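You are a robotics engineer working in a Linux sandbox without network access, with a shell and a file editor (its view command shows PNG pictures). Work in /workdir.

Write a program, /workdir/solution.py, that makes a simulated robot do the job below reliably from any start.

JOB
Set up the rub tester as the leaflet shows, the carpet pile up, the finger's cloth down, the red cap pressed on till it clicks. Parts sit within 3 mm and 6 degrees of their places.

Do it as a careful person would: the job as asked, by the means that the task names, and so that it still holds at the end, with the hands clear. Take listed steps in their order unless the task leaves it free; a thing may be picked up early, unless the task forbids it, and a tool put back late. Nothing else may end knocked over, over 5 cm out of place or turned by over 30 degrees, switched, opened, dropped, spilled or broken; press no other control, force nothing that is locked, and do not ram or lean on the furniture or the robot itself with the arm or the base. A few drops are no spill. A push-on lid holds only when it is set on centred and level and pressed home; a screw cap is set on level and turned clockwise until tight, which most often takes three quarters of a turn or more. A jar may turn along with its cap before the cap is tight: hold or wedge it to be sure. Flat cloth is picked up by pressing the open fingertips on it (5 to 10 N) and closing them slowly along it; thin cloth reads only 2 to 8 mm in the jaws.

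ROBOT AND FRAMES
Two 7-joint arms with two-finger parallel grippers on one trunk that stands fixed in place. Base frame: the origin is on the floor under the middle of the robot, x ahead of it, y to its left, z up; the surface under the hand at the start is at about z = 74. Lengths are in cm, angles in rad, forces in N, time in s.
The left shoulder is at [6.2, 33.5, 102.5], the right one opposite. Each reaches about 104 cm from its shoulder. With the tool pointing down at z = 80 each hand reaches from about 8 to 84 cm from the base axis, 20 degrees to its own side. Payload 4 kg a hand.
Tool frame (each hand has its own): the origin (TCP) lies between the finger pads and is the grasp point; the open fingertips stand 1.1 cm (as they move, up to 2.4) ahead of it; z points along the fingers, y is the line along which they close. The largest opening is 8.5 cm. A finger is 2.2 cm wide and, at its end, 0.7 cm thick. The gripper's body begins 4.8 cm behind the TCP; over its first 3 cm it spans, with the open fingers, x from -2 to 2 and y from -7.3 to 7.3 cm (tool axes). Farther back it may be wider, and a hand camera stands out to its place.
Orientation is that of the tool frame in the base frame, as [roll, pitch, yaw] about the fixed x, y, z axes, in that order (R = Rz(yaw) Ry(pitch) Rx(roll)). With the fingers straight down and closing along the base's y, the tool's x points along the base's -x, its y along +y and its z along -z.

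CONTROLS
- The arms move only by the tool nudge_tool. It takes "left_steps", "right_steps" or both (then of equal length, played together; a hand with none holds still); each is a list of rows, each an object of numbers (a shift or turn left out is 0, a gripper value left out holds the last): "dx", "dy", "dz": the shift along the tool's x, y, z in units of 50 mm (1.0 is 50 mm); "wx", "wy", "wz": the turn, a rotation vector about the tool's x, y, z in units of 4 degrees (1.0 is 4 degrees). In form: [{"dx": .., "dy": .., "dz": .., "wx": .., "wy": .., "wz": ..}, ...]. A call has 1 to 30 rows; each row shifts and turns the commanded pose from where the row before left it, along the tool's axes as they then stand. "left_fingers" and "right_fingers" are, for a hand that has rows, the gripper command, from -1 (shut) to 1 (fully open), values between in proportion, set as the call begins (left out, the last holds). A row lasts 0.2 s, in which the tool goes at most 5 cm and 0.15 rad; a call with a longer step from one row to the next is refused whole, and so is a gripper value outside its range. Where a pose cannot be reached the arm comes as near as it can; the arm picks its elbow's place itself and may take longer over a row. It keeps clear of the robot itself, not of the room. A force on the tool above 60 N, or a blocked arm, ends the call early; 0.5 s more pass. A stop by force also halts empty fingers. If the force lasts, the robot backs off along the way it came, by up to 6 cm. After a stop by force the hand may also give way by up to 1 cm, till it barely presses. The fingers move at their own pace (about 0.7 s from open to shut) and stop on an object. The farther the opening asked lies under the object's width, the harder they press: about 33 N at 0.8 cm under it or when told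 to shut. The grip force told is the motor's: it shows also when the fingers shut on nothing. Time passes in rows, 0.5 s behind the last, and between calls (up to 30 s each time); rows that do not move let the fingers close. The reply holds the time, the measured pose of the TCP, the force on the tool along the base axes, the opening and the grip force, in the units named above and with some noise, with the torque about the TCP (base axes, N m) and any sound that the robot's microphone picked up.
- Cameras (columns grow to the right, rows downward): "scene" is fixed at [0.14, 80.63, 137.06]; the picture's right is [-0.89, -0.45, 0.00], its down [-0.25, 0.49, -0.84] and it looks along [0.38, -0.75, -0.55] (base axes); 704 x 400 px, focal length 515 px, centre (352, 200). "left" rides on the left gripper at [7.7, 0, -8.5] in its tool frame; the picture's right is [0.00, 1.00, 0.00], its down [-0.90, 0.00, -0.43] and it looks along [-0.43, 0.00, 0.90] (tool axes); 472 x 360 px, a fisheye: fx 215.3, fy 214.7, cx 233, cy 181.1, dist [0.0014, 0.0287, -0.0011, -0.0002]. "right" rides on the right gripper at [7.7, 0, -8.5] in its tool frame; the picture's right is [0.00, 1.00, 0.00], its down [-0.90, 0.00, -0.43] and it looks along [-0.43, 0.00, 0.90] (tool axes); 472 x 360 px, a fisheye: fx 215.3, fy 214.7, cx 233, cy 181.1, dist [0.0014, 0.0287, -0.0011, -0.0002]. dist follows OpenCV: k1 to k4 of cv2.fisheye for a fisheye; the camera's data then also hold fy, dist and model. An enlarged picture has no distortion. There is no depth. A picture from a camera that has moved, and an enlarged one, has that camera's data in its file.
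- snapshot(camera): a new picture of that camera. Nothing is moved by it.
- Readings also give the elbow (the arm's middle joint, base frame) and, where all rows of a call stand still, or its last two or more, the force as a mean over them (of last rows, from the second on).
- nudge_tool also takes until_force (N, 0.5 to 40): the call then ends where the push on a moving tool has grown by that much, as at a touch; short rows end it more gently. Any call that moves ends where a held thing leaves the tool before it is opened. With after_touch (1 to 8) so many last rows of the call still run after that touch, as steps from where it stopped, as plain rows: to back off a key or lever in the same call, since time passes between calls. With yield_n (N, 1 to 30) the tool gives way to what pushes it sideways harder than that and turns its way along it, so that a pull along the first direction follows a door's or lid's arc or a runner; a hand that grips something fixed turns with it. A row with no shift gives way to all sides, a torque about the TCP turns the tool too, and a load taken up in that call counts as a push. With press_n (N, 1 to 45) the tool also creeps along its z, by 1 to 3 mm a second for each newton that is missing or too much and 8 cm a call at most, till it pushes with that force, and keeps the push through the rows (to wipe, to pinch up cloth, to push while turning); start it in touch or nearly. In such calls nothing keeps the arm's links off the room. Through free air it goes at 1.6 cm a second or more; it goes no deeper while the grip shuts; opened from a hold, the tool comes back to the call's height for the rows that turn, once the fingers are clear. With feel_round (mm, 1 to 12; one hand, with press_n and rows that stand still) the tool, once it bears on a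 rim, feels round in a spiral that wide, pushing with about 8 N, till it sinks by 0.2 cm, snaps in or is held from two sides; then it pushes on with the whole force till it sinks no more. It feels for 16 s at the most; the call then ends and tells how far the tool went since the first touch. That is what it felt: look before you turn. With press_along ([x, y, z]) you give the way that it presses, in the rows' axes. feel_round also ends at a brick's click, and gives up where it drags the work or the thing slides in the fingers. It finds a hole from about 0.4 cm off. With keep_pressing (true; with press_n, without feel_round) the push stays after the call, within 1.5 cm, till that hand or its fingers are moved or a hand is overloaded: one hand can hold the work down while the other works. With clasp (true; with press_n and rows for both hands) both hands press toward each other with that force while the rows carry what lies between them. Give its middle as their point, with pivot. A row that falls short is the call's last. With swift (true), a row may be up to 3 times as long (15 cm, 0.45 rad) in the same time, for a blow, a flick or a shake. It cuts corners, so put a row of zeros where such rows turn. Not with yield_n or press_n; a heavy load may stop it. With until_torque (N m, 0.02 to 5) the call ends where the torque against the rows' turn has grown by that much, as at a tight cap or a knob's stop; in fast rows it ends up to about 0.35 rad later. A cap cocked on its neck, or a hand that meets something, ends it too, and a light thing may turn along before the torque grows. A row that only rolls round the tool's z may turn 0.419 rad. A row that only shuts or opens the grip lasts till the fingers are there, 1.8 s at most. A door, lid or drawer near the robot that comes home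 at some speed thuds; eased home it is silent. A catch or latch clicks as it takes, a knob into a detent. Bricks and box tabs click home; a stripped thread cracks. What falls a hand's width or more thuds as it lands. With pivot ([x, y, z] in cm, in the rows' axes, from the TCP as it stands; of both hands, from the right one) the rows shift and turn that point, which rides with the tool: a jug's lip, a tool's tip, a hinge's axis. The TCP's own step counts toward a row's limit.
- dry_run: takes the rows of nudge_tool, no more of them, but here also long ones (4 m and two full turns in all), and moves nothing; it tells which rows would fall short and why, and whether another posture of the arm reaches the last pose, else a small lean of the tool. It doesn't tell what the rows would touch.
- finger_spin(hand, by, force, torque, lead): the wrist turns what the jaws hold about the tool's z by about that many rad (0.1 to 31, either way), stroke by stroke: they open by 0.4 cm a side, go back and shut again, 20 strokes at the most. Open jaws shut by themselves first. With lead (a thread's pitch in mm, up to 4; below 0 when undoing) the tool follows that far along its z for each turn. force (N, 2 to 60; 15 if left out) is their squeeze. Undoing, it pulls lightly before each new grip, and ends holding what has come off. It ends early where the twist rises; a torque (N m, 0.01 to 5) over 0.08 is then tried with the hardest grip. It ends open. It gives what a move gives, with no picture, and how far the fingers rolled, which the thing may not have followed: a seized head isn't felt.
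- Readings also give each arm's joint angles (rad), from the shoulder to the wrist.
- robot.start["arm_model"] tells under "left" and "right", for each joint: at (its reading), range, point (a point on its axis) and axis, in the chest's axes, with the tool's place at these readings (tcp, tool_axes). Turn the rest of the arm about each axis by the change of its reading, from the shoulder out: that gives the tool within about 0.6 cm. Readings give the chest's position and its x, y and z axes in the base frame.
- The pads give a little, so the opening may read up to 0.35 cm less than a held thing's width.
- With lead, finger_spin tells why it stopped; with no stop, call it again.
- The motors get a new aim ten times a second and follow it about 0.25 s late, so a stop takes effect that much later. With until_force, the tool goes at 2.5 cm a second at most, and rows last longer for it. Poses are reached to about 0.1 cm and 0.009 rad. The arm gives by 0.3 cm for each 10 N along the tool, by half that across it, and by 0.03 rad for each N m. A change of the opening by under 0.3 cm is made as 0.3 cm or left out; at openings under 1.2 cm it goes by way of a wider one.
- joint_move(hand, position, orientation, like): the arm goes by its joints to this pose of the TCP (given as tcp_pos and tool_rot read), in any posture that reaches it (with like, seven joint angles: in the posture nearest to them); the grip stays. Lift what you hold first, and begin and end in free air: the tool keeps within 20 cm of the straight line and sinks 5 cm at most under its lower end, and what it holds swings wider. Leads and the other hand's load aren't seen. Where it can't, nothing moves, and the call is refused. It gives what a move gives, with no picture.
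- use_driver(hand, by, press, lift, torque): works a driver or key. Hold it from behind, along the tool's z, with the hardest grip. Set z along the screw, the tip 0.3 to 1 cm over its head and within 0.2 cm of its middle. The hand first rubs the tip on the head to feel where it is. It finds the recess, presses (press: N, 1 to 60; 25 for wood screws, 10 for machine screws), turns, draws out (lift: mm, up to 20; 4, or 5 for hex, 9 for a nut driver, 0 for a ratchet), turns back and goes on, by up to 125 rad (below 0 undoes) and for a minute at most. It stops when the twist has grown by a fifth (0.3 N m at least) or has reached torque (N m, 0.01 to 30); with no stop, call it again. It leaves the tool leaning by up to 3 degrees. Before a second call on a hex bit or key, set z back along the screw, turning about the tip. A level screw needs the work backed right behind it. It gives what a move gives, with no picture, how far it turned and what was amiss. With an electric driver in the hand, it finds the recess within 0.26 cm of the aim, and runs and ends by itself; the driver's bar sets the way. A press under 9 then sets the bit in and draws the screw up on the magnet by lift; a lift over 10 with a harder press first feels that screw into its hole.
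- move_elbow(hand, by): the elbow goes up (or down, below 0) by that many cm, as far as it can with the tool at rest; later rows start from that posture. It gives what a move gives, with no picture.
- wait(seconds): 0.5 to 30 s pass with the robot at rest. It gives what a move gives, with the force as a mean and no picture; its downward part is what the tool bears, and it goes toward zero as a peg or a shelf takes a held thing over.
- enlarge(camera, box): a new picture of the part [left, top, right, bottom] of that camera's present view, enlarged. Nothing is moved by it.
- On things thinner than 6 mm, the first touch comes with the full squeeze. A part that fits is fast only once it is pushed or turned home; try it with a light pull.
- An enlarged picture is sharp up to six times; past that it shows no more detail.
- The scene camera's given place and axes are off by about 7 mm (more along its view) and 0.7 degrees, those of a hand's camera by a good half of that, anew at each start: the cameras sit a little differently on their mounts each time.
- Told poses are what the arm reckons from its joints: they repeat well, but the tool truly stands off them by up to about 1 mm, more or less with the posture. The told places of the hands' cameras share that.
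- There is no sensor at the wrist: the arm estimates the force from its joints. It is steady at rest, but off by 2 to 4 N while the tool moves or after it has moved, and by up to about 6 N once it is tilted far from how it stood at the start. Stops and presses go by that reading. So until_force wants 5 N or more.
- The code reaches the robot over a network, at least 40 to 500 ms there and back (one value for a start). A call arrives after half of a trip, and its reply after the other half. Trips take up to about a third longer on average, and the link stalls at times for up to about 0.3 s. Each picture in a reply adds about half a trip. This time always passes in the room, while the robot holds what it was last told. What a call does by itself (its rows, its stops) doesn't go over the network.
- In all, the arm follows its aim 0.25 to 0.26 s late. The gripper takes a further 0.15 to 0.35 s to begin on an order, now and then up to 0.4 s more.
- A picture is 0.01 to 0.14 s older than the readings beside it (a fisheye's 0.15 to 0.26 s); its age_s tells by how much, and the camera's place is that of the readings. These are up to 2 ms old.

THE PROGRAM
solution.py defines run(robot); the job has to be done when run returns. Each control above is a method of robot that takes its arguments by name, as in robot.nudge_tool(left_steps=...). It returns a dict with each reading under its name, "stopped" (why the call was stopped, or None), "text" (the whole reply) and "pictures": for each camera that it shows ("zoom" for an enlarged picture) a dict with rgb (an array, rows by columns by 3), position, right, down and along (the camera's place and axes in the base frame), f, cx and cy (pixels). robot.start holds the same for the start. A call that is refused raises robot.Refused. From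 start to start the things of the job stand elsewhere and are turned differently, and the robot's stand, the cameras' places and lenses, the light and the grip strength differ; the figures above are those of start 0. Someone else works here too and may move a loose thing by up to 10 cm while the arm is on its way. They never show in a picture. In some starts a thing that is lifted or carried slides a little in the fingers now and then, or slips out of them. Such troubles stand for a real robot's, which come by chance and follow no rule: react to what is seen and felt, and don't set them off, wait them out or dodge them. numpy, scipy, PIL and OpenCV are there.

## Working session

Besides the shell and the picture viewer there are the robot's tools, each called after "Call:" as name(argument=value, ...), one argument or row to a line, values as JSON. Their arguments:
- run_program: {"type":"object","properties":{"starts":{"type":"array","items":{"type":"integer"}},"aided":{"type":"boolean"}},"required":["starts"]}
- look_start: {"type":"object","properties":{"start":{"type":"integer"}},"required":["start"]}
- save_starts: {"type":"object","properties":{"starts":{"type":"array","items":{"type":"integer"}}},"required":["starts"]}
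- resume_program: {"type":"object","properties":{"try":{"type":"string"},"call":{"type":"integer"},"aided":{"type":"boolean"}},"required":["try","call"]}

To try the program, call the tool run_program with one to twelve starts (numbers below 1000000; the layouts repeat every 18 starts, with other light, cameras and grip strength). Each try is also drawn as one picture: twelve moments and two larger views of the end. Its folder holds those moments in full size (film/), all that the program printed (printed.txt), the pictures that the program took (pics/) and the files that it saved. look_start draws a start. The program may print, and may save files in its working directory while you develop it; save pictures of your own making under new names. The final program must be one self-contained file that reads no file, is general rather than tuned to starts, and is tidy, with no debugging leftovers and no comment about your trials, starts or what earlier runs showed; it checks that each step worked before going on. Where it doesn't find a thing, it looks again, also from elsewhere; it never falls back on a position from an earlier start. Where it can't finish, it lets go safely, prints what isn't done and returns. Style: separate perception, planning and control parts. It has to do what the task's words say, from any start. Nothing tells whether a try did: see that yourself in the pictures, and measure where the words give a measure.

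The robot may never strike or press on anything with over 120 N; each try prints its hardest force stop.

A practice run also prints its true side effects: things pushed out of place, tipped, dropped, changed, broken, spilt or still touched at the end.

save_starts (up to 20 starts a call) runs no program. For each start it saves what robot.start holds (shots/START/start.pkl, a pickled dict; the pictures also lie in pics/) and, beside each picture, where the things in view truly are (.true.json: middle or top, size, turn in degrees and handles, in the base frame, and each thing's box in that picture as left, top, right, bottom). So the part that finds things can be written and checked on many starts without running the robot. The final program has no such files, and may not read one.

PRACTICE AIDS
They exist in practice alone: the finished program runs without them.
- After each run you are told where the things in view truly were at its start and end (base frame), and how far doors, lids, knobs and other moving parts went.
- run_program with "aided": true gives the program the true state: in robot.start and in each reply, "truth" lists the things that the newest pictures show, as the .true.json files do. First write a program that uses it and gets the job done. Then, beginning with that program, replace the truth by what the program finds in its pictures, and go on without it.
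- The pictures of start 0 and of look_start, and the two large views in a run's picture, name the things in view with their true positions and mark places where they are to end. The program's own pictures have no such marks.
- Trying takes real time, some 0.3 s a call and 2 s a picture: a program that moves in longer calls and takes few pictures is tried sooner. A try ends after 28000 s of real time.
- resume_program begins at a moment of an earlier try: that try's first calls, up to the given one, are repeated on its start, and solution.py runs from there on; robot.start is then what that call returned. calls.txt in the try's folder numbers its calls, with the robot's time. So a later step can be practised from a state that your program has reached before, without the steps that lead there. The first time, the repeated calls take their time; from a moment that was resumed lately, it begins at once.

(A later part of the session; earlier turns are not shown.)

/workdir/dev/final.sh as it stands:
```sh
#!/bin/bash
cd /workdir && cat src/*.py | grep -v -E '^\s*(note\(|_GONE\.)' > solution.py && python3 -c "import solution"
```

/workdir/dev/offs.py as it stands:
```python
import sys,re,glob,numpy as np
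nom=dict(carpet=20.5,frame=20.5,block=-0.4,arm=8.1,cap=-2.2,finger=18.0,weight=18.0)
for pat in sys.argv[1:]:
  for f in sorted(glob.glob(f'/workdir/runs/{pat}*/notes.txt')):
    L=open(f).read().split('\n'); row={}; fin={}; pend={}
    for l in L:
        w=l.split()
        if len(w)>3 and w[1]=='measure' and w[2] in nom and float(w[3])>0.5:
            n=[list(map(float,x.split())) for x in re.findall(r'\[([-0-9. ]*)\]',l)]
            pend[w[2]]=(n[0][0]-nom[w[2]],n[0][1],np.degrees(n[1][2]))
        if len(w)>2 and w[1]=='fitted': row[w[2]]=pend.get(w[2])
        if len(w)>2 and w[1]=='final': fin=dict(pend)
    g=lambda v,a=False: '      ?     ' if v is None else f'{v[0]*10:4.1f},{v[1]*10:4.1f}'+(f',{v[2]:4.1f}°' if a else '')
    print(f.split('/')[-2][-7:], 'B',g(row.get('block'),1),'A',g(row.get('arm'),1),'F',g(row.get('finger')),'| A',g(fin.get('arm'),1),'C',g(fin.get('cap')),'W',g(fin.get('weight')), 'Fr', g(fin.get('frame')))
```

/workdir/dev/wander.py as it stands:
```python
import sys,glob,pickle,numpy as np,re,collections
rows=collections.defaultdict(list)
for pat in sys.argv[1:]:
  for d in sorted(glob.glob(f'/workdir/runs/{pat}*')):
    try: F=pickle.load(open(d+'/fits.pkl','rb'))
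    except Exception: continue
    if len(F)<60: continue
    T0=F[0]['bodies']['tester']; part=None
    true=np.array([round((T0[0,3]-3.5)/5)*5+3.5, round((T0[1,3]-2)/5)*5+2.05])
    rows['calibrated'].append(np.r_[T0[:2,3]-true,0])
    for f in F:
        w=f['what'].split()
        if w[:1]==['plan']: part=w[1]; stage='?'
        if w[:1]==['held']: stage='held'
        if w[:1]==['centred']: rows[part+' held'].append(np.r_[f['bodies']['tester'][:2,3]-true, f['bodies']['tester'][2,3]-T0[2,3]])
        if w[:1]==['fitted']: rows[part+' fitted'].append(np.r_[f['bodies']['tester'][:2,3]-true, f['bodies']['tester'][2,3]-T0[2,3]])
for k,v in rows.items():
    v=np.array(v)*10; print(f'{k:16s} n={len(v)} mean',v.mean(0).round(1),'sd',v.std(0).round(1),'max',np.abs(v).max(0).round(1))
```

Call:
run_program(
  starts=[82,83,84,85,86,87],
)

```text
start 82: the program ran to its end; ended at 571 s after 409 calls; force stops 0; side effects: none; picture: runs/031_start82/film.png
truly, at the start (base frame, cm): purple carpet specimen middle [55.2, -10.6, 74.5], turned 14.0 degrees; hold-down frame middle [36.2, -4.2, 74.4], turned -95.0 degrees; crank block middle [42.4, 27.3, 76.1], turned 124.0 degrees; rubbing arm middle [34.3, 21.6, 74.5], turned -101.0 degrees; rubbing finger middle [41.3, 21.2, 77.8], turned -64.0 degrees; blue ring weight middle [49.4, 8.5, 75.1], turned 12.0 degrees; red retaining cap middle [54.0, 41.0, 75.2], turned -85.0 degrees; green tube plug middle [33.6, -25.3, 74.7], turned 179.0 degrees; green tube plug middle [41.6, -25.3, 74.7], turned 179.0 degrees; yellow tube plug middle [49.6, -25.3, 74.7], turned 179.0 degrees
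truly, at the end (base frame, cm): purple carpet specimen middle [58.6, 6.4, 77.5], turned 90.0 degrees; hold-down frame middle [58.6, 6.5, 78.4], turned -90.0 degrees; crank block middle [58.4, 27.4, 81.1], turned -90.0 degrees; rubbing arm middle [58.5, 18.9, 81.1], turned -90.0 degrees; rubbing finger middle [58.4, 9.1, 81.8], turned -75.0 degrees; blue ring weight middle [58.5, 9.1, 84.3], turned 81.0 degrees; red retaining cap middle [58.5, 29.2, 82.9], turned -105.0 degrees; leaflet middle [77.1, 10.4, 87.3], turned -94.0 degrees; blue tube plug middle [37.6, -43.3, 74.7], turned 179.0 degrees; blue tube plug middle [45.6, -43.3, 74.7], turned 179.0 degrees; green tube plug middle [33.6, -25.3, 74.7], turned 179.0 degrees; green tube plug middle [41.6, -25.3, 74.7], turned 179.0 degrees; yellow tube plug middle [49.6, -25.3, 74.7], turned 179.0 degrees
The rub tester is set up.

start 83: the program ran to its end; ended at 598 s after 422 calls; force stops 0; side effects: none; picture: runs/031_start83/film.png
truly, at the start (base frame, cm): purple carpet specimen middle [53.5, -3.9, 74.5], turned 91.0 degrees; hold-down frame middle [42.9, -1.0, 74.4], turned -88.0 degrees; crank block middle [48.4, 25.9, 76.1], turned 41.0 degrees; rubbing arm middle [48.3, 43.2, 74.5], turned 72.0 degrees; rubbing finger middle [54.3, 23.6, 77.8], turned -86.0 degrees; blue ring weight middle [54.7, 14.3, 75.1], turned 48.0 degrees; red retaining cap middle [48.2, 14.0, 75.2], turned -120.0 degrees; green tube plug middle [43.6, -25.3, 74.7], turned 179.0 degrees; green tube plug middle [51.6, -25.3, 74.7], turned 179.0 degrees; yellow tube plug middle [59.6, -25.3, 74.7], turned 179.0 degrees
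truly, at the end (base frame, cm): purple carpet specimen middle [68.5, 6.4, 77.5], turned 90.0 degrees; hold-down frame middle [68.5, 6.5, 78.4], turned -90.0 degrees; crank block middle [68.5, 27.5, 81.1], turned -90.0 degrees; rubbing arm middle [68.5, 18.9, 81.1], turned -90.0 degrees; rubbing finger middle [68.6, 9.1, 81.8], turned -102.0 degrees; blue ring weight middle [68.5, 9.1, 84.3], turned 55.0 degrees; red retaining cap middle [68.5, 29.3, 82.9], turned -72.0 degrees; leaflet middle [90.9, 16.4, 87.3], turned -91.0 degrees; blue tube plug middle [47.6, -43.3, 74.7], turned 179.0 degrees; green tube plug middle [43.6, -25.3, 74.7], turned 179.0 degrees; green tube plug middle [51.6, -25.3, 74.7], turned 179.0 degrees; blue tube plug middle [55.6, -43.3, 74.7], turned 179.0 degrees; yellow tube plug middle [59.6, -25.3, 74.7], turned 179.0 degrees
The rub tester is set up.

start 84: the program ran to its end; ended at 528 s after 412 calls; force stops 0; side effects: none; picture: runs/031_start84/film.png
truly, at the start (base frame, cm): purple carpet specimen middle [48.3, -11.4, 74.5], turned -44.0 degrees; hold-down frame middle [34.9, -10.9, 74.4], turned 88.0 degrees; crank block middle [43.5, 42.0, 76.1], turned 57.0 degrees; rubbing arm middle [31.6, 33.2, 74.5], turned 93.0 degrees; rubbing finger middle [43.8, 26.0, 77.8], turned -74.0 degrees; blue ring weight middle [42.5, 7.2, 75.1], turned 53.0 degrees; red retaining cap middle [32.8, 13.8, 75.2], turned 125.0 degrees; green tube plug middle [36.6, -25.3, 74.7], turned 179.0 degrees; yellow tube plug middle [44.6, -25.3, 74.7], turned 179.0 degrees; green tube plug middle [28.6, -25.3, 74.7], turned 179.0 degrees
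truly, at the end (base frame, cm): purple carpet specimen middle [53.5, 6.4, 77.5], turned 90.0 degrees; hold-down frame middle [53.5, 6.5, 78.4], turned 90.0 degrees; crank block middle [53.5, 27.4, 81.1], turned -91.0 degrees; rubbing arm middle [53.5, 19.0, 81.1], turned -90.0 degrees; rubbing finger middle [53.4, 9.1, 81.8], turned -128.0 degrees; blue ring weight middle [53.5, 9.1, 84.3], turned 93.0 degrees; red retaining cap middle [53.5, 29.2, 82.9], turned 159.0 degrees; leaflet middle [74.3, 7.9, 87.3], turned -105.0 degrees; blue tube plug middle [32.6, -43.3, 74.7], turned 179.0 degrees; blue tube plug middle [40.6, -43.3, 74.7], turned 179.0 degrees; green tube plug middle [36.6, -25.3, 74.7], turned 179.0 degrees; green tube plug middle [28.6, -25.3, 74.7], turned 179.0 degrees; yellow tube plug middle [44.6, -25.3, 74.7], turned 179.0 degrees
The rub tester is set up.

start 85: the program ran to its end; ended at 557 s after 417 calls; force stops 0; side effects: none; picture: runs/031_start85/film.png
truly, at the start (base frame, cm): purple carpet specimen middle [46.4, 0.9, 74.5], turned -117.0 degrees; hold-down frame middle [35.5, 5.9, 74.4], turned -82.0 degrees; crank block middle [44.3, 43.6, 76.1], turned 80.0 degrees; rubbing arm middle [34.2, 28.4, 74.5], turned -84.0 degrees; rubbing finger middle [49.6, 30.9, 77.8], turned -100.0 degrees; blue ring weight middle [44.0, 16.2, 75.1], turned -18.0 degrees; red retaining cap middle [43.2, 27.6, 75.2], turned -117.0 degrees; green tube plug middle [33.6, -20.3, 74.7], turned 179.0 degrees; green tube plug middle [41.6, -20.3, 74.7], turned 179.0 degrees; yellow tube plug middle [49.6, -20.3, 74.7], turned 179.0 degrees
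truly, at the end (base frame, cm): purple carpet specimen middle [58.5, 11.5, 77.5], turned -90.0 degrees; hold-down frame middle [58.5, 11.5, 78.4], turned -90.0 degrees; crank block middle [58.4, 32.5, 81.1], turned -90.0 degrees; rubbing arm middle [58.4, 24.0, 81.1], turned -90.0 degrees; rubbing finger middle [58.5, 14.1, 81.8], turned -20.0 degrees; blue ring weight middle [58.4, 14.1, 84.3], turned -18.0 degrees; red retaining cap middle [58.4, 34.3, 82.9], turned -111.0 degrees; leaflet middle [83.5, 23.8, 87.3], turned -96.0 degrees; blue tube plug middle [37.6, -38.3, 74.7], turned 179.0 degrees; blue tube plug middle [45.6, -38.3, 74.7], turned 179.0 degrees; green tube plug middle [33.6, -20.3, 74.7], turned 179.0 degrees; green tube plug middle [41.6, -20.3, 74.7], turned 179.0 degrees; yellow tube plug middle [49.6, -20.3, 74.7], turned 179.0 degrees
The rub tester is set up.

start 86: the program ran to its end; ended at 640 s after 484 calls; force stops 0; side effects: none; picture: runs/031_start86/film.png
truly, at the start (base frame, cm): purple carpet specimen middle [56.3, -7.8, 74.5], turned -104.0 degrees; hold-down frame middle [42.1, -0.9, 74.4], turned -88.0 degrees; crank block middle [49.8, 46.3, 76.1], turned -39.0 degrees; rubbing arm middle [40.8, 38.3, 74.5], turned 85.0 degrees; rubbing finger middle [53.0, 26.3, 77.8], turned -128.0 degrees; blue ring weight middle [57.9, 41.0, 75.1], turned -167.0 degrees; red retaining cap middle [47.3, 22.1, 75.2], turned -113.0 degrees; green tube plug middle [38.6, -20.3, 74.7], turned 179.0 degrees; green tube plug middle [46.6, -20.3, 74.7], turned 179.0 degrees; yellow tube plug middle [54.6, -20.3, 74.7], turned 179.0 degrees
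truly, at the end (base frame, cm): purple carpet specimen middle [63.5, 11.5, 77.5], turned -90.0 degrees; hold-down frame middle [63.5, 11.4, 78.4], turned -90.0 degrees; crank block middle [63.4, 32.5, 81.1], turned -90.0 degrees; rubbing arm middle [63.5, 23.9, 81.1], turned -90.0 degrees; rubbing finger middle [63.6, 14.0, 81.8], turned -139.0 degrees; blue ring weight middle [63.5, 14.1, 84.3], turned -169.0 degrees; red retaining cap middle [63.4, 34.3, 82.9], turned -106.0 degrees; leaflet middle [85.1, 15.3, 87.3], turned -96.0 degrees; blue tube plug middle [42.6, -38.3, 74.7], turned 179.0 degrees; blue tube plug middle [50.6, -38.3, 74.7], turned 179.0 degrees; green tube plug middle [38.6, -20.3, 74.7], turned 179.0 degrees; green tube plug middle [46.6, -20.3, 74.7], turned 179.0 degrees; yellow tube plug middle [54.6, -20.3, 74.7], turned 179.0 degrees
Setback: the weight isn't where it was seen
The rub tester is set up.

start 87: the program ran to its end; ended at 638 s after 479 calls; force stops 0; side effects: none; picture: runs/031_start87/film.png
truly, at the start (base frame, cm): purple carpet specimen middle [50.2, 1.5, 74.5], turned -121.0 degrees; hold-down frame middle [55.3, -14.2, 74.4], turned 29.0 degrees; crank block middle [56.7, 37.7, 76.1], turned -89.0 degrees; rubbing arm middle [39.9, 23.6, 74.5], turned 80.0 degrees; rubbing finger middle [54.5, 17.8, 77.8], turned -71.0 degrees; blue ring weight middle [49.3, 15.4, 75.1], turned -102.0 degrees; red retaining cap middle [55.7, 29.3, 75.2], turned 133.0 degrees; green tube plug middle [38.6, -25.3, 74.7], turned 179.0 degrees; green tube plug middle [46.6, -25.3, 74.7], turned 179.0 degrees
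truly, at the end (base frame, cm): purple carpet specimen middle [63.4, 6.4, 77.5], turned -90.0 degrees; hold-down frame middle [63.5, 6.6, 78.4], turned 90.0 degrees; crank block middle [63.5, 27.4, 81.1], turned -92.0 degrees; rubbing arm middle [63.5, 18.9, 81.1], turned -90.0 degrees; rubbing finger middle [63.5, 9.0, 81.8], turned -82.0 degrees; blue ring weight middle [63.4, 9.0, 84.3], turned -96.0 degrees; red retaining cap middle [63.6, 29.2, 82.9], turned -149.0 degrees; leaflet middle [88.0, 22.9, 87.3], turned -83.0 degrees; blue tube plug middle [42.6, -43.3, 74.7], turned 179.0 degrees; green tube plug middle [38.6, -25.3, 74.7], turned 179.0 degrees; blue tube plug middle [50.6, -43.3, 74.7], turned 179.0 degrees; green tube plug middle [46.6, -25.3, 74.7], turned 179.0 degrees; yellow tube plug middle [54.6, -25.3, 74.7], turned 179.0 degrees
Setback: stopped in row 1 (left hand): the held thing left the tool; the commanded pose is now the measured one
Setback: stopped in row 2 (left hand): the held thing left the tool; the commanded pose is now the measured one
The rub tester is set up.
```

```bash
cd /workdir && python3 dev/sum2.py 031; python3 dev/offs.py 031 2>&1 | tail -30; python3 dev/wander.py 031 2>&1 | tail -20; grep -n -B6 -A12 SETBACK runs/031_start87/notes.txt | cut -c1-200 | head -120
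```

```text
== 031_start82 
  END #409 cpu 45.29
== 031_start83 
  END #422 cpu 46.95
== 031_start84 #80 down 0.59 #209>arm seat g0 l15/15 
  END #412 cpu 46.88
== 031_start85 
  END #417 cpu 48.20
== 031_start86 #375!weight isn't where it was seen wei@(-12,3,1.1) 
  END #484 cpu 60.57
== 031_start87 
  #115!SLIP fra@(20,0,4.4) 
  #226!SLIP arm@(3,-24,0.5) #318>cap seat g0 l15/15 
  END #479 cpu 100.74
start82 B  0.2, 0.3,-0.4° A  1.2, 0.3,-0.2° F -0.3,-1.0 | A -0.2, 0.1,-0.3° C  0.4,-0.3 W -0.8,-0.1 Fr  0.6, 0.6
start83 B -0.2,-0.3, 0.2° A  0.2, 0.4, 0.0° F -0.2, 0.8 | A  0.0, 0.2,-0.1° C -0.6, 0.3 W -1.4,-0.1 Fr  0.4,-0.5
start84 B  0.5,-0.2,-0.1° A  0.5, 0.2, 0.1° F -0.3,-0.5 | A -0.6, 0.1,-0.4° C -0.1,-0.0 W -0.3,-0.2 Fr  0.4, 0.3
start85 B  0.3, 0.1, 0.0° A -0.8,-0.3,-0.1° F -0.1, 0.1 | A -0.6,-0.1,-0.2° C -0.5,-0.7 W -0.9,-0.7 Fr  0.1, 0.2
start86 B  0.5, 0.2,-0.3° A  0.4, 0.1,-0.1° F  0.0, 0.5 | A -0.3,-0.1, 0.2° C -0.7,-0.8 W -0.5, 0.0 Fr  0.8,-0.2
start87 B  0.2,-0.4,-0.0° A  0.6, 0.7, 0.1° F  0.4, 0.4 | A  0.5, 0.1,-0.2° C -0.5, 1.0 W  0.0,-0.6 Fr -0.4,-0.0
calibrated       n=6 mean [-0.1  0.   0. ] sd [0.3 0.4 0. ] max [0.5 0.6 0. ]
carpet held      n=6 mean [-0.1 -0.2 -0.2] sd [0.2 0.2 0.1] max [0.5 0.6 0.3]
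carpet fitted    n=6 mean [-0.1 -0.2  0.1] sd [0.3 0.4 0.1] max [0.7 0.9 0.2]
frame held       n=5 mean [ 0.   0.  -0.1] sd [0.2 0.2 0.1] max [0.4 0.4 0.2]
frame fitted     n=5 mean [-0.   0.1 -0. ] sd [0.2 0.3 0. ] max [0.2 0.5 0.1]
block held       n=6 mean [-0.1 -0.2 -0.1] sd [0.2 0.4 0. ] max [0.6 0.8 0.2]
block fitted     n=6 mean [-0.1 -0.2 -0.2] sd [0.2 0.2 0.1] max [0.3 0.5 0.3]
arm held         n=6 mean [-0.1 -0.1 -0.2] sd [0.1 0.2 0.1] max [0.2 0.3 0.4]
arm fitted       n=6 mean [-0.1  0.  -0.2] sd [0.2 0.3 0.1] max [0.3 0.6 0.3]
cap fitted       n=6 mean [-0.1 -0.1 -0.2] sd [0.3 0.4 0. ] max [0.6 0.7 0.2]
finger held      n=6 mean [-0.1  0.1 -0.2] sd [0.3 0.3 0.1] max [0.6 0.5 0.4]
finger fitted    n=6 mean [-0.2  0.   0. ] sd [0.2 0.3 0.1] max [0.6 0.5 0.1]
weight held      n=6 mean [ 0.1  0.  -0.2] sd [0.2 0.3 0.1] max [0.3 0.5 0.5]
weight fitted    n=6 mean [-0.1  0.1 -0. ] sd [0.3 0.4 0.1] max [0.4 0.7 0.1]
39-#95    follow 1.00 83/79 or 1.00 83/79 0.00
40-#95 follow frame 1.00 83/79 0.07
41-#99    follow 1.00 82/79 or 1.00 82/79 0.00
42-#99 follow frame 1.00 82/79 0.03
43-#112 grip 5.80 [-0.037 -0.021 0.014] [1.10 0.60 1.80]
44-#115 TEXT stopped in row 1 (left hand): the held thing left the tool; the commanded pose is now the measured one
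45:#115 SETBACK stopped in row 1 (left hand): the held thing left the tool; the commanded pose is now the measured one [63.49 6.47 83.73] 
46-#145 leaflet 0.95 114.40 248.80 [88.18 23.00 74.02] -82.97
47-#145 locate frame 0.00 0/0 0.91 103/308 0.90 107/310
48-#145    at [20.37 0.02 4.43] [0.00 0.00 1.00]
49-#155 locate frame 0.04 -28/57 0.97 143/226 0.97 146/230 {arm 2087/2219/388 0.99, cap 129/164/32 1.00, wei 523/563/97 0.99, car 665/681/384 0.00, blo 350/534/105 0.96, fin 42/42/12 0.90}
50-#155    at [20.44 0.02 4.43] [0.00 0.00 1.00]
51-#156 plan block seat grip 0 at [-0.   0.   2.6] lean [0, 0] open 5.0
52-#160 neighbours {arm 128/142/388 1.00, cap 22/32/32 1.00, fin 5/8/12 0.92, wei 48/57/97 1.00}
53-#161    follow 1.00 41/34 or 1.00 41/34 0.00
54-#161 follow block 1.00 41/34 0.08
55-#165    follow 0.99 41/34 or 0.99 41/34 0.00
56-#165 follow block 0.99 41/34 0.04
57-#176 grip 2.81 [-0.021 -0.019 0.032] [-0.80 0.40 0.80]
--
71-#208    follow 1.00 78/74 or 1.00 78/74 0.00
72-#208 follow arm 1.00 78/74 0.06
73-#214    follow 1.00 89/76 or 1.00 89/76 0.00
74-#214 follow arm 1.00 89/76 0.03
75-#225 grip 2.99 [-0.02 0.06 -0.00] [0.30 -1.00 -0.40]
76-#226 TEXT stopped in row 2 (left hand): the held thing left the tool; the commanded pose is now the measured one
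77:#226 SETBACK stopped in row 2 (left hand): the held thing left the tool; the commanded pose is now the measured one [39.81 23.69 78.00] 
78-#258 leaflet 0.95 114.14 250.40 [88.23 23.00 73.97] -82.94
79-#258 locate arm 1.00 411/441 0.46 -128/241 1.00 423/440
80-#258    at [3.37 -23.72 0.50] [0.00 0.00 1.00]
81-#258   measure tester 0.94 [-0.028 0.004 -0.005] [0.000 0.000 -0.000] {cap 127/164/32 0.99, wei 530/566/97 1.00, car 665/671/384 0.00, fra 1378/1412/378 0.90, blo 230/413/105 0.90}
82-#258   measure block 0.91 [-0.36 -0.07 5.03] [0.000 0.000 -0.002]
83-#268 locate arm 0.89 257/226 0.00 0/0 0.88 258/226 {fin 40/40/12 0.91}
84-#268    at [3.43 -23.71 0.50] [0.00 0.00 1.00]
85-#269 plan arm seat grip 0 at [ 0.  -0.   2.5] lean [0, 0] open 5.2
86-#273 neighbours {cap 25/32/32 1.00, fin 8/12/12 0.92, wei 63/68/97 0.93}
87-#274    follow 1.00 81/74 or 1.00 81/74 0.00
88-#274 follow arm 1.00 81/74 0.05
89-#280    follow 1.00 92/80 or 1.00 92/80 0.00
```

View /workdir/runs/031_start87/film.png

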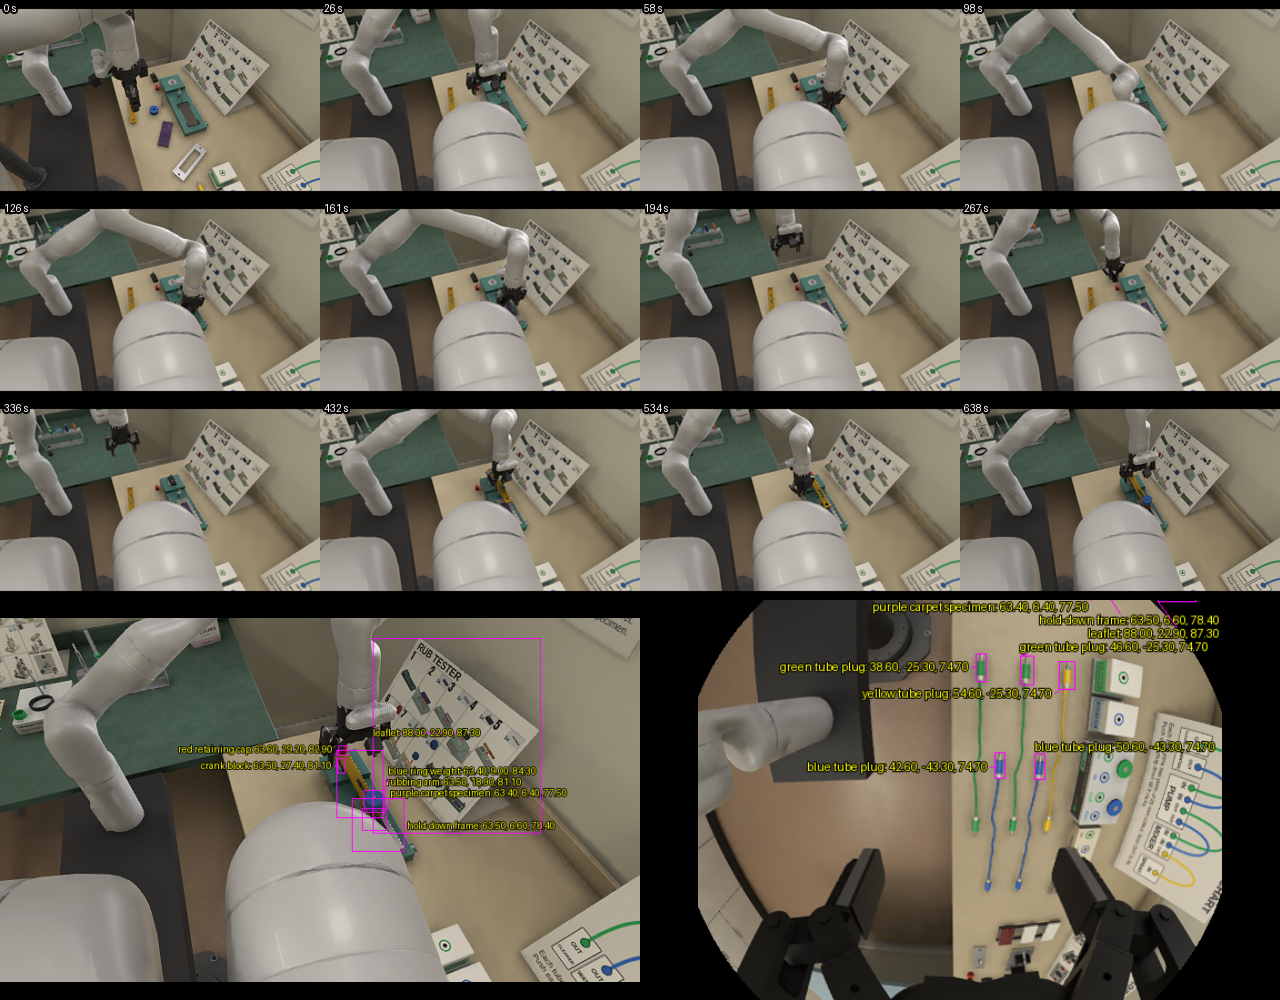

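```bash
cd /workdir && cp -r src src_v4 && dev/final.sh && awk 'length>100' solution.py; wc -l solution.py; grep -n -i -E "note|_GONE|debug|trial|start [0-9]|TODO|open\(|pickle|import " solution.py; python3 -m pyflakes solution.py 2>/dev/null || python3 - <<'E'
import ast,re,collections
src=open('/workdir/solution.py').read()
t=ast.parse(src)
names=collections.Counter(re.findall(r'[A-Za-z_][A-Za-z_0-9]*',src))
for n in ast.walk(t):
    if isinstance(n,(ast.FunctionDef,ast.ClassDef)) and names[n.name]<2: print('unused def',n.name)
    if isinstance(n,ast.Name) and isinstance(n.ctx,ast.Store) and names[n.id]<2: print('unused',n.id)
    if isinstance(n,ast.Attribute) and isinstance(n.ctx,ast.Store) and names[n.attr]<2: print('unused attr',n.attr)
for f in ast.walk(t):
    if isinstance(f,ast.FunctionDef):
        st={n.id for n in ast.walk(f) if isinstance(n,ast.Name) and isinstance(n.ctx,ast.Store)}|{a.arg for a in f.args.args}
        ld={n.id for n in ast.walk(f) if isinstance(n,ast.Name) and isinstance(n.ctx,ast.Load)}
        for x in st-ld-{'_','self'}: print(f.name,'unused local',x)
E
```

```text
2135 solution.py
6:import contextlib
7:import heapq
8:import itertools
9:from collections import Counter
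10:from dataclasses import dataclass
11:from functools import cached_property, lru_cache
13:import cv2
14:import numpy as np
15:from scipy.spatial.transform import Rotation
716:    def misses(trial):
717:        both = frames(trial * spread)
898:                trials = moved(self.shape, frames[:, None], changes)
899:                scores = self.score(trials.reshape(-1, 4, 4), slack).reshape(len(frames), -1)
900:                frames = trials[np.arange(len(frames)), scores.argmax(axis=1)]
1105:        """Notes where a part is; one that nearly rests on the bench, or lies flat there, does."""
1148:    def is_gone(self, part, pictures):
1164:            if part.name not in self.bodies or self.is_gone(part, pictures):
1215:            return not self.is_gone(part, pictures)
1879:        gone = [other for other in others if scene.is_gone(other, pictures)]
1901:        gone = [other for other in scene.fitted if scene.is_gone(other, pictures)]
1982:        """Grips the part, and notes how it was taken in the transfer."""
```

Call:
run_program(
  starts=[88,89,90,91,92,93],
)

```text
start 88: the program ran to its end; ended at 675 s after 523 calls; force stops 0; side effects: none; picture: runs/032_start88/film.png
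truly, at the start (base frame, cm): purple carpet specimen middle [63.1, -3.3, 74.5], turned -30.0 degrees; hold-down frame middle [46.1, 0.0, 74.4], turned -71.0 degrees; crank block middle [59.2, 43.7, 76.1], turned -132.0 degrees; rubbing arm middle [46.1, 36.8, 74.5], turned -67.0 degrees; rubbing finger middle [58.1, 33.6, 77.8], turned -108.0 degrees; blue ring weight middle [51.8, 14.1, 75.1], turned -143.0 degrees; red retaining cap middle [57.5, 24.5, 75.2], turned -88.0 degrees; green tube plug middle [43.6, -20.3, 74.7], turned 179.0 degrees; green tube plug middle [51.6, -20.3, 74.7], turned 179.0 degrees; yellow tube plug middle [59.6, -20.3, 74.7], turned 179.0 degrees
truly, at the end (base frame, cm): purple carpet specimen middle [68.5, 11.5, 77.5], turned 90.0 degrees; hold-down frame middle [68.5, 11.5, 78.4], turned -90.0 degrees; crank block middle [68.6, 32.4, 81.1], turned -92.0 degrees; rubbing arm middle [68.5, 23.9, 81.1], turned -90.0 degrees; rubbing finger middle [68.5, 14.1, 81.8], turned -121.0 degrees; blue ring weight middle [68.5, 14.0, 84.3], turned -136.0 degrees; red retaining cap middle [68.6, 34.2, 82.9], turned -80.0 degrees; leaflet middle [92.2, 11.1, 87.3], turned -80.0 degrees; blue tube plug middle [47.6, -38.3, 74.7], turned 179.0 degrees; green tube plug middle [43.6, -20.3, 74.7], turned 179.0 degrees; blue tube plug middle [55.6, -38.3, 74.7], turned 179.0 degrees; green tube plug middle [51.6, -20.3, 74.7], turned 179.0 degrees; yellow tube plug middle [59.6, -20.3, 74.7], turned 179.0 degrees
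Setback: the carpet isn't where it was seen
Setback: stopped in row 6 (left hand): the held thing left the tool; the commanded pose is now the measured one
The rub tester is set up.

start 89: the program ran to its end; ended at 477 s after 392 calls; force stops 0; side effects: none; picture: runs/032_start89/film.png
truly, at the start (base frame, cm): purple carpet specimen middle [38.0, -11.5, 74.5], turned 159.0 degrees; hold-down frame middle [31.5, 4.3, 74.4], turned 124.0 degrees; crank block middle [39.4, 29.0, 76.1], turned -114.0 degrees; rubbing arm middle [31.5, 34.0, 74.5], turned -80.0 degrees; rubbing finger middle [39.3, 19.5, 77.8], turned -69.0 degrees; blue ring weight middle [44.0, 10.9, 75.1], turned -85.0 degrees; red retaining cap middle [47.0, 41.3, 75.2], turned -55.0 degrees; green tube plug middle [36.6, -25.3, 74.7], turned 179.0 degrees
truly, at the end (base frame, cm): purple carpet specimen middle [53.5, 6.4, 77.5], turned -90.0 degrees; hold-down frame middle [53.5, 6.5, 78.4], turned -90.0 degrees; crank block middle [53.5, 27.5, 81.1], turned -91.0 degrees; rubbing arm middle [53.4, 19.0, 81.1], turned -90.0 degrees; rubbing finger middle [53.4, 9.1, 81.8], turned -77.0 degrees; blue ring weight middle [53.4, 9.1, 84.3], turned -8.0 degrees; red retaining cap middle [53.5, 29.3, 82.9], turned -67.0 degrees; leaflet middle [76.6, 18.5, 87.3], turned -88.0 degrees; blue tube plug middle [32.6, -43.3, 74.7], turned 179.0 degrees; blue tube plug middle [40.6, -43.3, 74.7], turned 179.0 degrees; green tube plug middle [36.6, -25.3, 74.7], turned 179.0 degrees; green tube plug middle [28.6, -25.3, 74.7], turned 179.0 degrees; yellow tube plug middle [44.6, -25.3, 74.7], turned 179.0 degrees
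The rub tester is set up.

start 90: the program ran to its end; ended at 604 s after 462 calls; force stops 0; side effects: none; picture: runs/032_start90/film.png
truly, at the start (base frame, cm): purple carpet specimen middle [47.1, -12.5, 74.5], turned 145.0 degrees; hold-down frame middle [29.8, -2.0, 74.4], turned -82.0 degrees; crank block middle [39.1, 34.4, 76.1], turned -95.0 degrees; rubbing arm middle [30.5, 26.4, 74.5], turned -91.0 degrees; rubbing finger middle [44.4, 9.4, 77.8], turned -80.0 degrees; blue ring weight middle [45.0, 39.7, 75.1], turned -85.0 degrees; red retaining cap middle [25.7, 19.0, 75.2], turned 162.0 degrees; green tube plug middle [36.6, -25.3, 74.7], turned 179.0 degrees; yellow tube plug middle [44.6, -25.3, 74.7], turned 179.0 degrees; green tube plug middle [28.6, -25.3, 74.7], turned 179.0 degrees; leaflet middle [72.3, 10.2, 87.3], turned -94.0 degrees
truly, at the end (base frame, cm): purple carpet specimen middle [53.5, 6.5, 77.5], turned -90.0 degrees; hold-down frame middle [53.5, 6.4, 78.4], turned -90.0 degrees; crank block middle [53.5, 27.4, 81.1], turned -91.0 degrees; rubbing arm middle [53.5, 18.9, 81.1], turned -90.0 degrees; rubbing finger middle [53.5, 9.1, 81.8], turned -78.0 degrees; blue ring weight middle [53.5, 9.0, 84.3], turned -122.0 degrees; red retaining cap middle [53.5, 29.2, 82.9], turned 173.0 degrees; leaflet middle [72.3, 10.2, 87.3], turned -94.0 degrees; blue tube plug middle [32.6, -43.3, 74.7], turned 179.0 degrees; blue tube plug middle [40.6, -43.3, 74.7], turned 179.0 degrees; green tube plug middle [36.6, -25.3, 74.7], turned 179.0 degrees; green tube plug middle [28.6, -25.3, 74.7], turned 179.0 degrees; yellow tube plug middle [44.6, -25.3, 74.7], turned 179.0 degrees
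Setback: stopped in row 2 (left hand): the held thing left the tool; the commanded pose is now the measured one
The rub tester is set up.

start 91: the program ran to its end; ended at 569 s after 430 calls; force stops 0; side effects: none; picture: runs/032_start91/film.png
truly, at the start (base frame, cm): purple carpet specimen middle [44.2, -1.6, 74.5], turned 149.0 degrees; hold-down frame middle [43.1, 13.4, 74.4], turned -24.0 degrees; crank block middle [47.8, 43.7, 76.1], turned -102.0 degrees; rubbing arm middle [36.4, 39.7, 74.5], turned 97.0 degrees; rubbing finger middle [49.5, 26.7, 77.8], turned -114.0 degrees; blue ring weight middle [58.9, 41.2, 75.1], turned 72.0 degrees; red retaining cap middle [36.3, 24.8, 75.2], turned -177.0 degrees; green tube plug middle [33.6, -20.3, 74.7], turned 179.0 degrees; green tube plug middle [41.6, -20.3, 74.7], turned 179.0 degrees; yellow tube plug middle [49.6, -20.3, 74.7], turned 179.0 degrees
truly, at the end (base frame, cm): purple carpet specimen middle [58.6, 11.5, 77.5], turned -90.0 degrees; hold-down frame middle [58.5, 11.5, 78.4], turned 90.0 degrees; crank block middle [58.5, 32.4, 81.1], turned -90.0 degrees; rubbing arm middle [58.4, 23.9, 81.1], turned -90.0 degrees; rubbing finger middle [58.4, 14.1, 81.8], turned -75.0 degrees; blue ring weight middle [58.5, 14.1, 84.3], turned 59.0 degrees; red retaining cap middle [58.5, 34.2, 82.9], turned -156.0 degrees; leaflet middle [81.5, 17.3, 87.3], turned -90.0 degrees; blue tube plug middle [37.6, -38.3, 74.7], turned 179.0 degrees; blue tube plug middle [45.6, -38.3, 74.7], turned 179.0 degrees; green tube plug middle [33.6, -20.3, 74.7], turned 179.0 degrees; green tube plug middle [41.6, -20.3, 74.7], turned 179.0 degrees; yellow tube plug middle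 [49.6, -20.3, 74.7], turned 179.0 degrees
Setback: stopped in row 3 (left hand): the held thing left the tool; the commanded pose is now the measured one
The rub tester is set up.

start 92: the program ran to its end; ended at 511 s after 399 calls; force stops 0; side effects: none; picture: runs/032_start92/film.png
truly, at the start (base frame, cm): purple carpet specimen middle [56.7, -9.5, 74.5], turned -65.0 degrees; hold-down frame middle [43.4, -1.9, 74.4], turned 93.0 degrees; crank block middle [47.6, 40.2, 76.1], turned 69.0 degrees; rubbing arm middle [41.0, 32.4, 74.5], turned -96.0 degrees; rubbing finger middle [46.9, 19.2, 77.8], turned -73.0 degrees; blue ring weight middle [56.2, 38.3, 75.1], turned -59.0 degrees; red retaining cap middle [39.2, 15.3, 75.2], turned -124.0 degrees; green tube plug middle [38.6, -25.3, 74.7], turned 179.0 degrees; green tube plug middle [46.6, -25.3, 74.7], turned 179.0 degrees; yellow tube plug middle [54.6, -25.3, 74.7], turned 179.0 degrees
truly, at the end (base frame, cm): purple carpet specimen middle [63.5, 6.4, 77.5], turned -90.0 degrees; hold-down frame middle [63.5, 6.4, 78.4], turned 90.0 degrees; crank block middle [63.4, 27.4, 81.1], turned -89.0 degrees; rubbing arm middle [63.4, 18.9, 81.1], turned -90.0 degrees; rubbing finger middle [63.6, 9.0, 81.8], turned -72.0 degrees; blue ring weight middle [63.5, 9.1, 84.3], turned -84.0 degrees; red retaining cap middle [63.4, 29.2, 82.9], turned -92.0 degrees; leaflet middle [81.4, 5.9, 87.3], turned -97.0 degrees; blue tube plug middle [42.6, -43.3, 74.7], turned 179.0 degrees; green tube plug middle [38.6, -25.3, 74.7], turned 179.0 degrees; blue tube plug middle [50.6, -43.3, 74.7], turned 179.0 degrees; green tube plug middle [46.6, -25.3, 74.7], turned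 179.0 degrees; yellow tube plug middle [54.6, -25.3, 74.7], turned 179.0 degrees
The rub tester is set up.

start 93: the program ran to its end; ended at 640 s after 500 calls; force stops 0; side effects: none; picture: runs/032_start93/film.png
truly, at the start (base frame, cm): purple carpet specimen middle [54.1, -3.0, 74.5], turned -16.0 degrees; hold-down frame middle [39.5, 14.2, 74.4], turned -7.0 degrees; crank block middle [40.7, 43.5, 76.1], turned -26.0 degrees; rubbing arm middle [32.3, 32.9, 74.5], turned -89.0 degrees; rubbing finger middle [41.7, 21.4, 77.8], turned -89.0 degrees; blue ring weight middle [57.6, 52.1, 75.1], turned 71.0 degrees; red retaining cap middle [45.7, 22.3, 75.2], turned -153.0 degrees; green tube plug middle [33.6, -15.3, 74.7], turned 179.0 degrees; green tube plug middle [41.6, -15.3, 74.7], turned 179.0 degrees; yellow tube plug middle [49.6, -15.3, 74.7], turned 179.0 degrees; blue tube plug middle [37.6, -33.3, 74.7], turned 179.0 degrees; blue tube plug middle [45.6, -33.3, 74.7], turned 179.0 degrees
truly, at the end (base frame, cm): purple carpet specimen middle [58.5, 16.5, 77.5], turned 89.0 degrees; hold-down frame middle [58.5, 16.5, 78.4], turned 90.0 degrees; crank block middle [58.5, 37.4, 81.1], turned -92.0 degrees; rubbing arm middle [58.5, 28.9, 81.1], turned -90.0 degrees; rubbing finger middle [58.5, 19.1, 81.8], turned -80.0 degrees; blue ring weight middle [58.5, 19.0, 84.3], turned 41.0 degrees; red retaining cap middle [58.6, 39.2, 82.9], turned -101.0 degrees; leaflet middle [79.4, 21.8, 87.3], turned -84.0 degrees; blue tube plug middle [37.6, -33.3, 74.7], turned 179.0 degrees; blue tube plug middle [45.6, -33.3, 74.7], turned 179.0 degrees; green tube plug middle [33.6, -15.3, 74.7], turned 179.0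 degrees; green tube plug middle [41.6, -15.3, 74.7], turned 179.0 degrees; yellow tube plug middle [49.6, -15.3, 74.7], turned 179.0 degrees
Setback: the carpet isn't where it was seen
Setback: the finger doesn't sit in its place
The rub tester is set up.
```

```bash
cd /workdir && ls runs/032_start93 runs/032_start93/film; cat dev/raw.py; wc -l runs/032_start93/calls.txt; sed -n 340,440p runs/032_start93/calls.txt | cut -c1-150
```

```text
runs/032_start93:
calls.txt
film
film.png
pics
printed.txt
solution.py

runs/032_start93/film:
00_0s.png
01_26s.png
02_61s.png
03_98s.png
04_134s.png
05_192s.png
06_239s.png
07_297s.png
08_366s.png
09_429s.png
10_535s.png
11_640s.png
exec(open('/workdir/dev/lib.py').read())
log=load_log('/workdir/runs/'+sys.argv[1]); ims=[]
for c in map(int,sys.argv[2:]):
    for p in log[c][2]['pictures'].values():
        im=np.clip(255*(p['rgb']/255.)**0.8,0,255).astype(np.uint8).copy(); cv2.putText(im,str(c),(5,20),0,0.7,(255,255,0),2); ims.append(im)
sheet(ims,int(os.environ.get('C',3)),'/workdir/pics/a.png')
500 runs/032_start93/calls.txt
340 439.0 s nudge_tool
341 440.5 s nudge_tool
342 441.6 s wait
343 441.6 s enlarge
344 442.3 s dry_run
345 445.4 s nudge_tool
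346 446.5 s wait
347 447.6 s wait
348 447.6 s snapshot
349 447.8 s enlarge
350 448.1 s dry_run
351 449.1 s nudge_tool
352 450.1 s wait
353 451.2 s wait
354 451.3 s enlarge
355 454.1 s nudge_tool
356 455.2 s wait
357 455.9 s nudge_tool
358 457.0 s wait
359 457.8 s nudge_tool
360 458.8 s wait
361 459.6 s nudge_tool
362 460.7 s wait
363 461.8 s wait
364 462.5 s nudge_tool
365 464.3 s nudge_tool
366 465.4 s wait
367 466.4 s nudge_tool
368 469.0 s nudge_tool
369 469.7 s nudge_tool
370 470.8 s wait
371 471.9 s wait
372 471.9 s enlarge
373 472.0 s enlarge
374 473.4 s nudge_tool
375 474.4 s wait
376 474.5 s enlarge
377 474.6 s enlarge
378 476.1 s nudge_tool
379 477.2 s wait
380 477.9 s nudge_tool
381 479.0 s wait
382 480.1 s wait
383 480.9 s nudge_tool
384 481.9 s wait
385 482.7 s nudge_tool
386 487.2 s nudge_tool
387 488.2 s wait
388 489.0 s nudge_tool
389 490.1 s wait
390 490.8 s nudge_tool
391 492.6 s nudge_tool
392 493.7 s wait
393 495.0 s nudge_tool
394 496.4 s nudge_tool
395 498.4 s nudge_tool
396 499.4 s wait
397 499.5 s enlarge
398 501.0 s nudge_tool
399 502.1 s wait
400 503.4 s nudge_tool
401 504.2 s nudge_tool
402 507.2 s nudge_tool
403 508.2 s wait
404 509.3 s wait
405 509.4 s enlarge
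406 509.5 s enlarge
407 512.5 s nudge_tool
408 513.6 s wait
409 514.7 s wait
410 514.7 s enlarge
411 514.9 s enlarge
412 518.1 s nudge_tool
413 519.1 s wait
414 519.2 s enlarge
415 519.3 s enlarge
416 525.0 s nudge_tool
417 526.0 s wait
418 526.1 s enlarge
419 526.2 s enlarge
420 529.4 s nudge_tool
421 530.5 s wait
422 530.6 s enlarge
423 530.7 s enlarge
424 533.7 s nudge_tool
425 534.8 s wait
426 534.8 s enlarge
427 535.0 s enlarge
428 552.2 s nudge_tool
429 553.3 s wait
430 553.3 s enlarge
431 557.4 s nudge_tool
432 558.4 s wait
433 559.5 s wait
434 559.6 s enlarge
435 563.6 s nudge_tool
436 564.7 s wait
437 564.7 s enlarge
438 570.2 s dry_run
439 574.0 s nudge_tool
440 575.1 s wait
```

View /workdir/runs/032_start93/film.png

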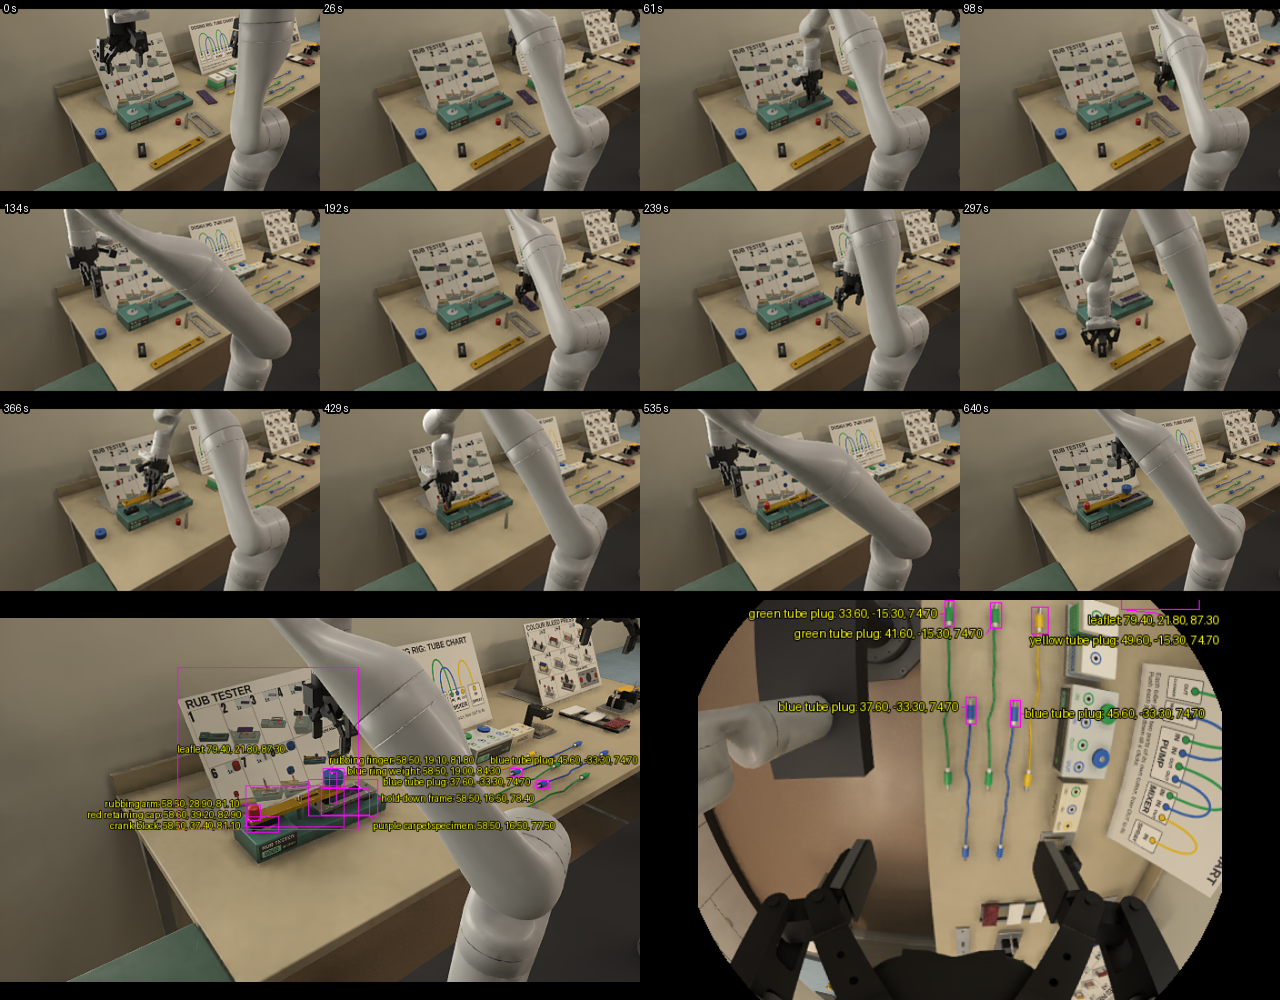

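```bash
cd /workdir && ls runs/032_start93/pics | wc -l; ls runs/032_start93/pics | grep png | tail -60 | tr '\n' ' '; cat runs/032_start93/printed.txt | tail; grep -c enlarge runs/032_start93/calls.txt; head -397 runs/032_start93/calls.txt | grep -c -E "enlarge"; cat dev/wrap.py | head -80
```

```text
222
207_zoom.png 208_zoom.png 221_zoom.png 226_left.png 227_zoom.png 232_zoom.png 250_zoom.png 253_zoom.png 269_zoom.png 274_left.png 275_zoom.png 279_zoom.png 280_zoom.png 298_zoom.png 299_zoom.png 303_zoom.png 304_zoom.png 326_zoom.png 327_zoom.png 331_left.png 332_zoom.png 336_zoom.png 354_zoom.png 357_zoom.png 377_zoom.png 382_left.png 383_zoom.png 388_zoom.png 407_zoom.png 408_zoom.png 411_zoom.png 412_zoom.png 433_zoom.png 442_zoom.png 443_zoom.png 447_zoom.png 448_zoom.png 451_zoom.png 452_zoom.png 455_zoom.png 456_zoom.png 459_zoom.png 460_zoom.png 464_zoom.png 465_zoom.png 468_zoom.png 472_zoom.png 476_zoom.png 480_left.png 481_zoom.png 486_zoom.png 504_zoom.png 505_zoom.png 508_zoom.png 509_zoom.png 527_zoom.png 532_zoom.png 533_zoom.png 536_zoom.png 537_zoom.png Setback: the carpet isn't where it was seen
Setback: the finger doesn't sit in its place
The rub tester is set up.
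100
74

import pickle as _pickle, time as _time
_LOG = []; _GONE = []
def note(*things):
    def f(t):
        if isinstance(t, np.ndarray): return '[' + ' '.join(f'{v:.3f}' if abs(t).max() < 0.06 else f'{v:.2f}' for v in t.ravel()) + ']'
        if isinstance(t, (float, np.floating)): return f'{t:.2f}'
        return str(t)
    line = f'#{len(_LOG)-1} ' + ' '.join(map(f, things))
    if _GONE: line += ' {' + ', '.join(_GONE) + '}'; _GONE.clear()
    with open('notes.txt', 'a') as o: o.write(line + '\n')
class _Log:
    def __init__(s, robot):
        s.robot = robot; s.start = robot.start; s.Refused = robot.Refused; s.log = _LOG; s.log.append(('start', {}, s.slim(robot.start)))
    @staticmethod
    def slim(r):
        r = dict(r); r['pictures'] = {c: {k: v for k, v in p.items() if k != 'rgb'} for c, p in r['pictures'].items()}; return r
    def __getattr__(s, n):
        f = getattr(s.robot, n)
        def g(**k):
            try: r = f(**k)
            except s.Refused as e:
                s.log.append((n, k, {'refused': str(e), 'pictures': {}})); note('REFUSED', e); raise
            s.log.append((n, k, s.slim(r)))
            odd = [l for l in r['text'].split('\n') if not l.startswith(('clock', 'left_', 'right_', 'chest', 'taken', 'left joints', 'right joints')) and 'times; it has' not in l and 'changed by as much' not in l and not l.startswith('stopped: the push')]
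            if odd and (n != 'dry_run' or any('short' in q for q in r)): note('TEXT', ' | '.join(odd)[:200])
            return r
        return g
_run = run
def run(robot):
    robot = _Log(robot); t = _time.process_time()
    try: _run(robot)
    except Exception:
        import traceback; note('CRASH', traceback.format_exc()[-900:]); print('CRASH')
    finally:
        note('cpu', _time.process_time() - t); _pickle.dump(robot.log, open('log.pkl', 'wb'))

# record of the fits, for replay
_FITS = []
_Picture_init = Picture.__init__
_COUNT = [0]
def _init(s, data, camera, tool, opening):
    _Picture_init(s, data, camera, tool, opening); s.index = len(_LOG) - 1; s.opening = opening
Picture.__init__ = _init
def _name(shape):
    return 'tester' if shape is TESTER else next((p.name for p in PARTS if p.shape is shape), None)
_note = note
_PICS = []
_enlarge = Hand.enlarge
def _enl(s, boxes):
    _PICS[:] = _enlarge(s, boxes); return list(_PICS)
Hand.enlarge = _enl
_JOB = []
_job_init = Job.__init__
def _ji(s, robot): _job_init(s, robot); _JOB.append(s)
Job.__init__ = _ji
def note(*things):
    _note(*things)
    if _JOB and _JOB[0].scene is not None and _PICS:
        _FITS.append(dict(call=len(_LOG) - 1, what=' '.join(str(t) for t in things[:2] if isinstance(t, str)), mount=_PICS[0].camera.mount.copy(), tint=_PICS[0].camera.bench_tint, pics=[(p.index, p.tool, p.opening) for p in _PICS],
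                          bodies={n: b.frame.copy() for n, b in _JOB[0].scene.bodies.items()}))
        _pickle.dump(_FITS, open('fits.pkl', 'wb'))

def describe(m, scene):
    o = inverse(scene.origin)
    if isinstance(m, Slide): return f'{"DRAG" if m.presses else "PUSH"} at {np.round(apply(o, m.touch[:3,3]),1)} way {np.round(o[:3,:3] @ m.way,1)}'
    lean = [round(np.degrees(np.arccos(min(1, -(e @ m.grasp)[2,2])))) for e in (m.start, m.target)]
    return f"{'seat' if m.seats else 'REST'+str(np.round(apply(o @ m.target, m.part.shape.centre),0)) + ' tilt %d' % np.degrees(tilt_of(m.target))} grip {m.part.grips.index(m.grip)} at {np.round(m.grasp[:3,3],1)} lean {lean} open {m.opening:.1f}"

_search = Scene.search
def _srch(s, part, pictures, held=False):
    _PICS[:] = pictures; return _search(s, part, pictures, held)
Scene.search = _srch

_hread = Hand._read
def _hr(s, reply):
    s.force = np.array(reply[f"{s.side}_wrist_force"]); return _hread(s, reply)
Hand._read = _hr
```

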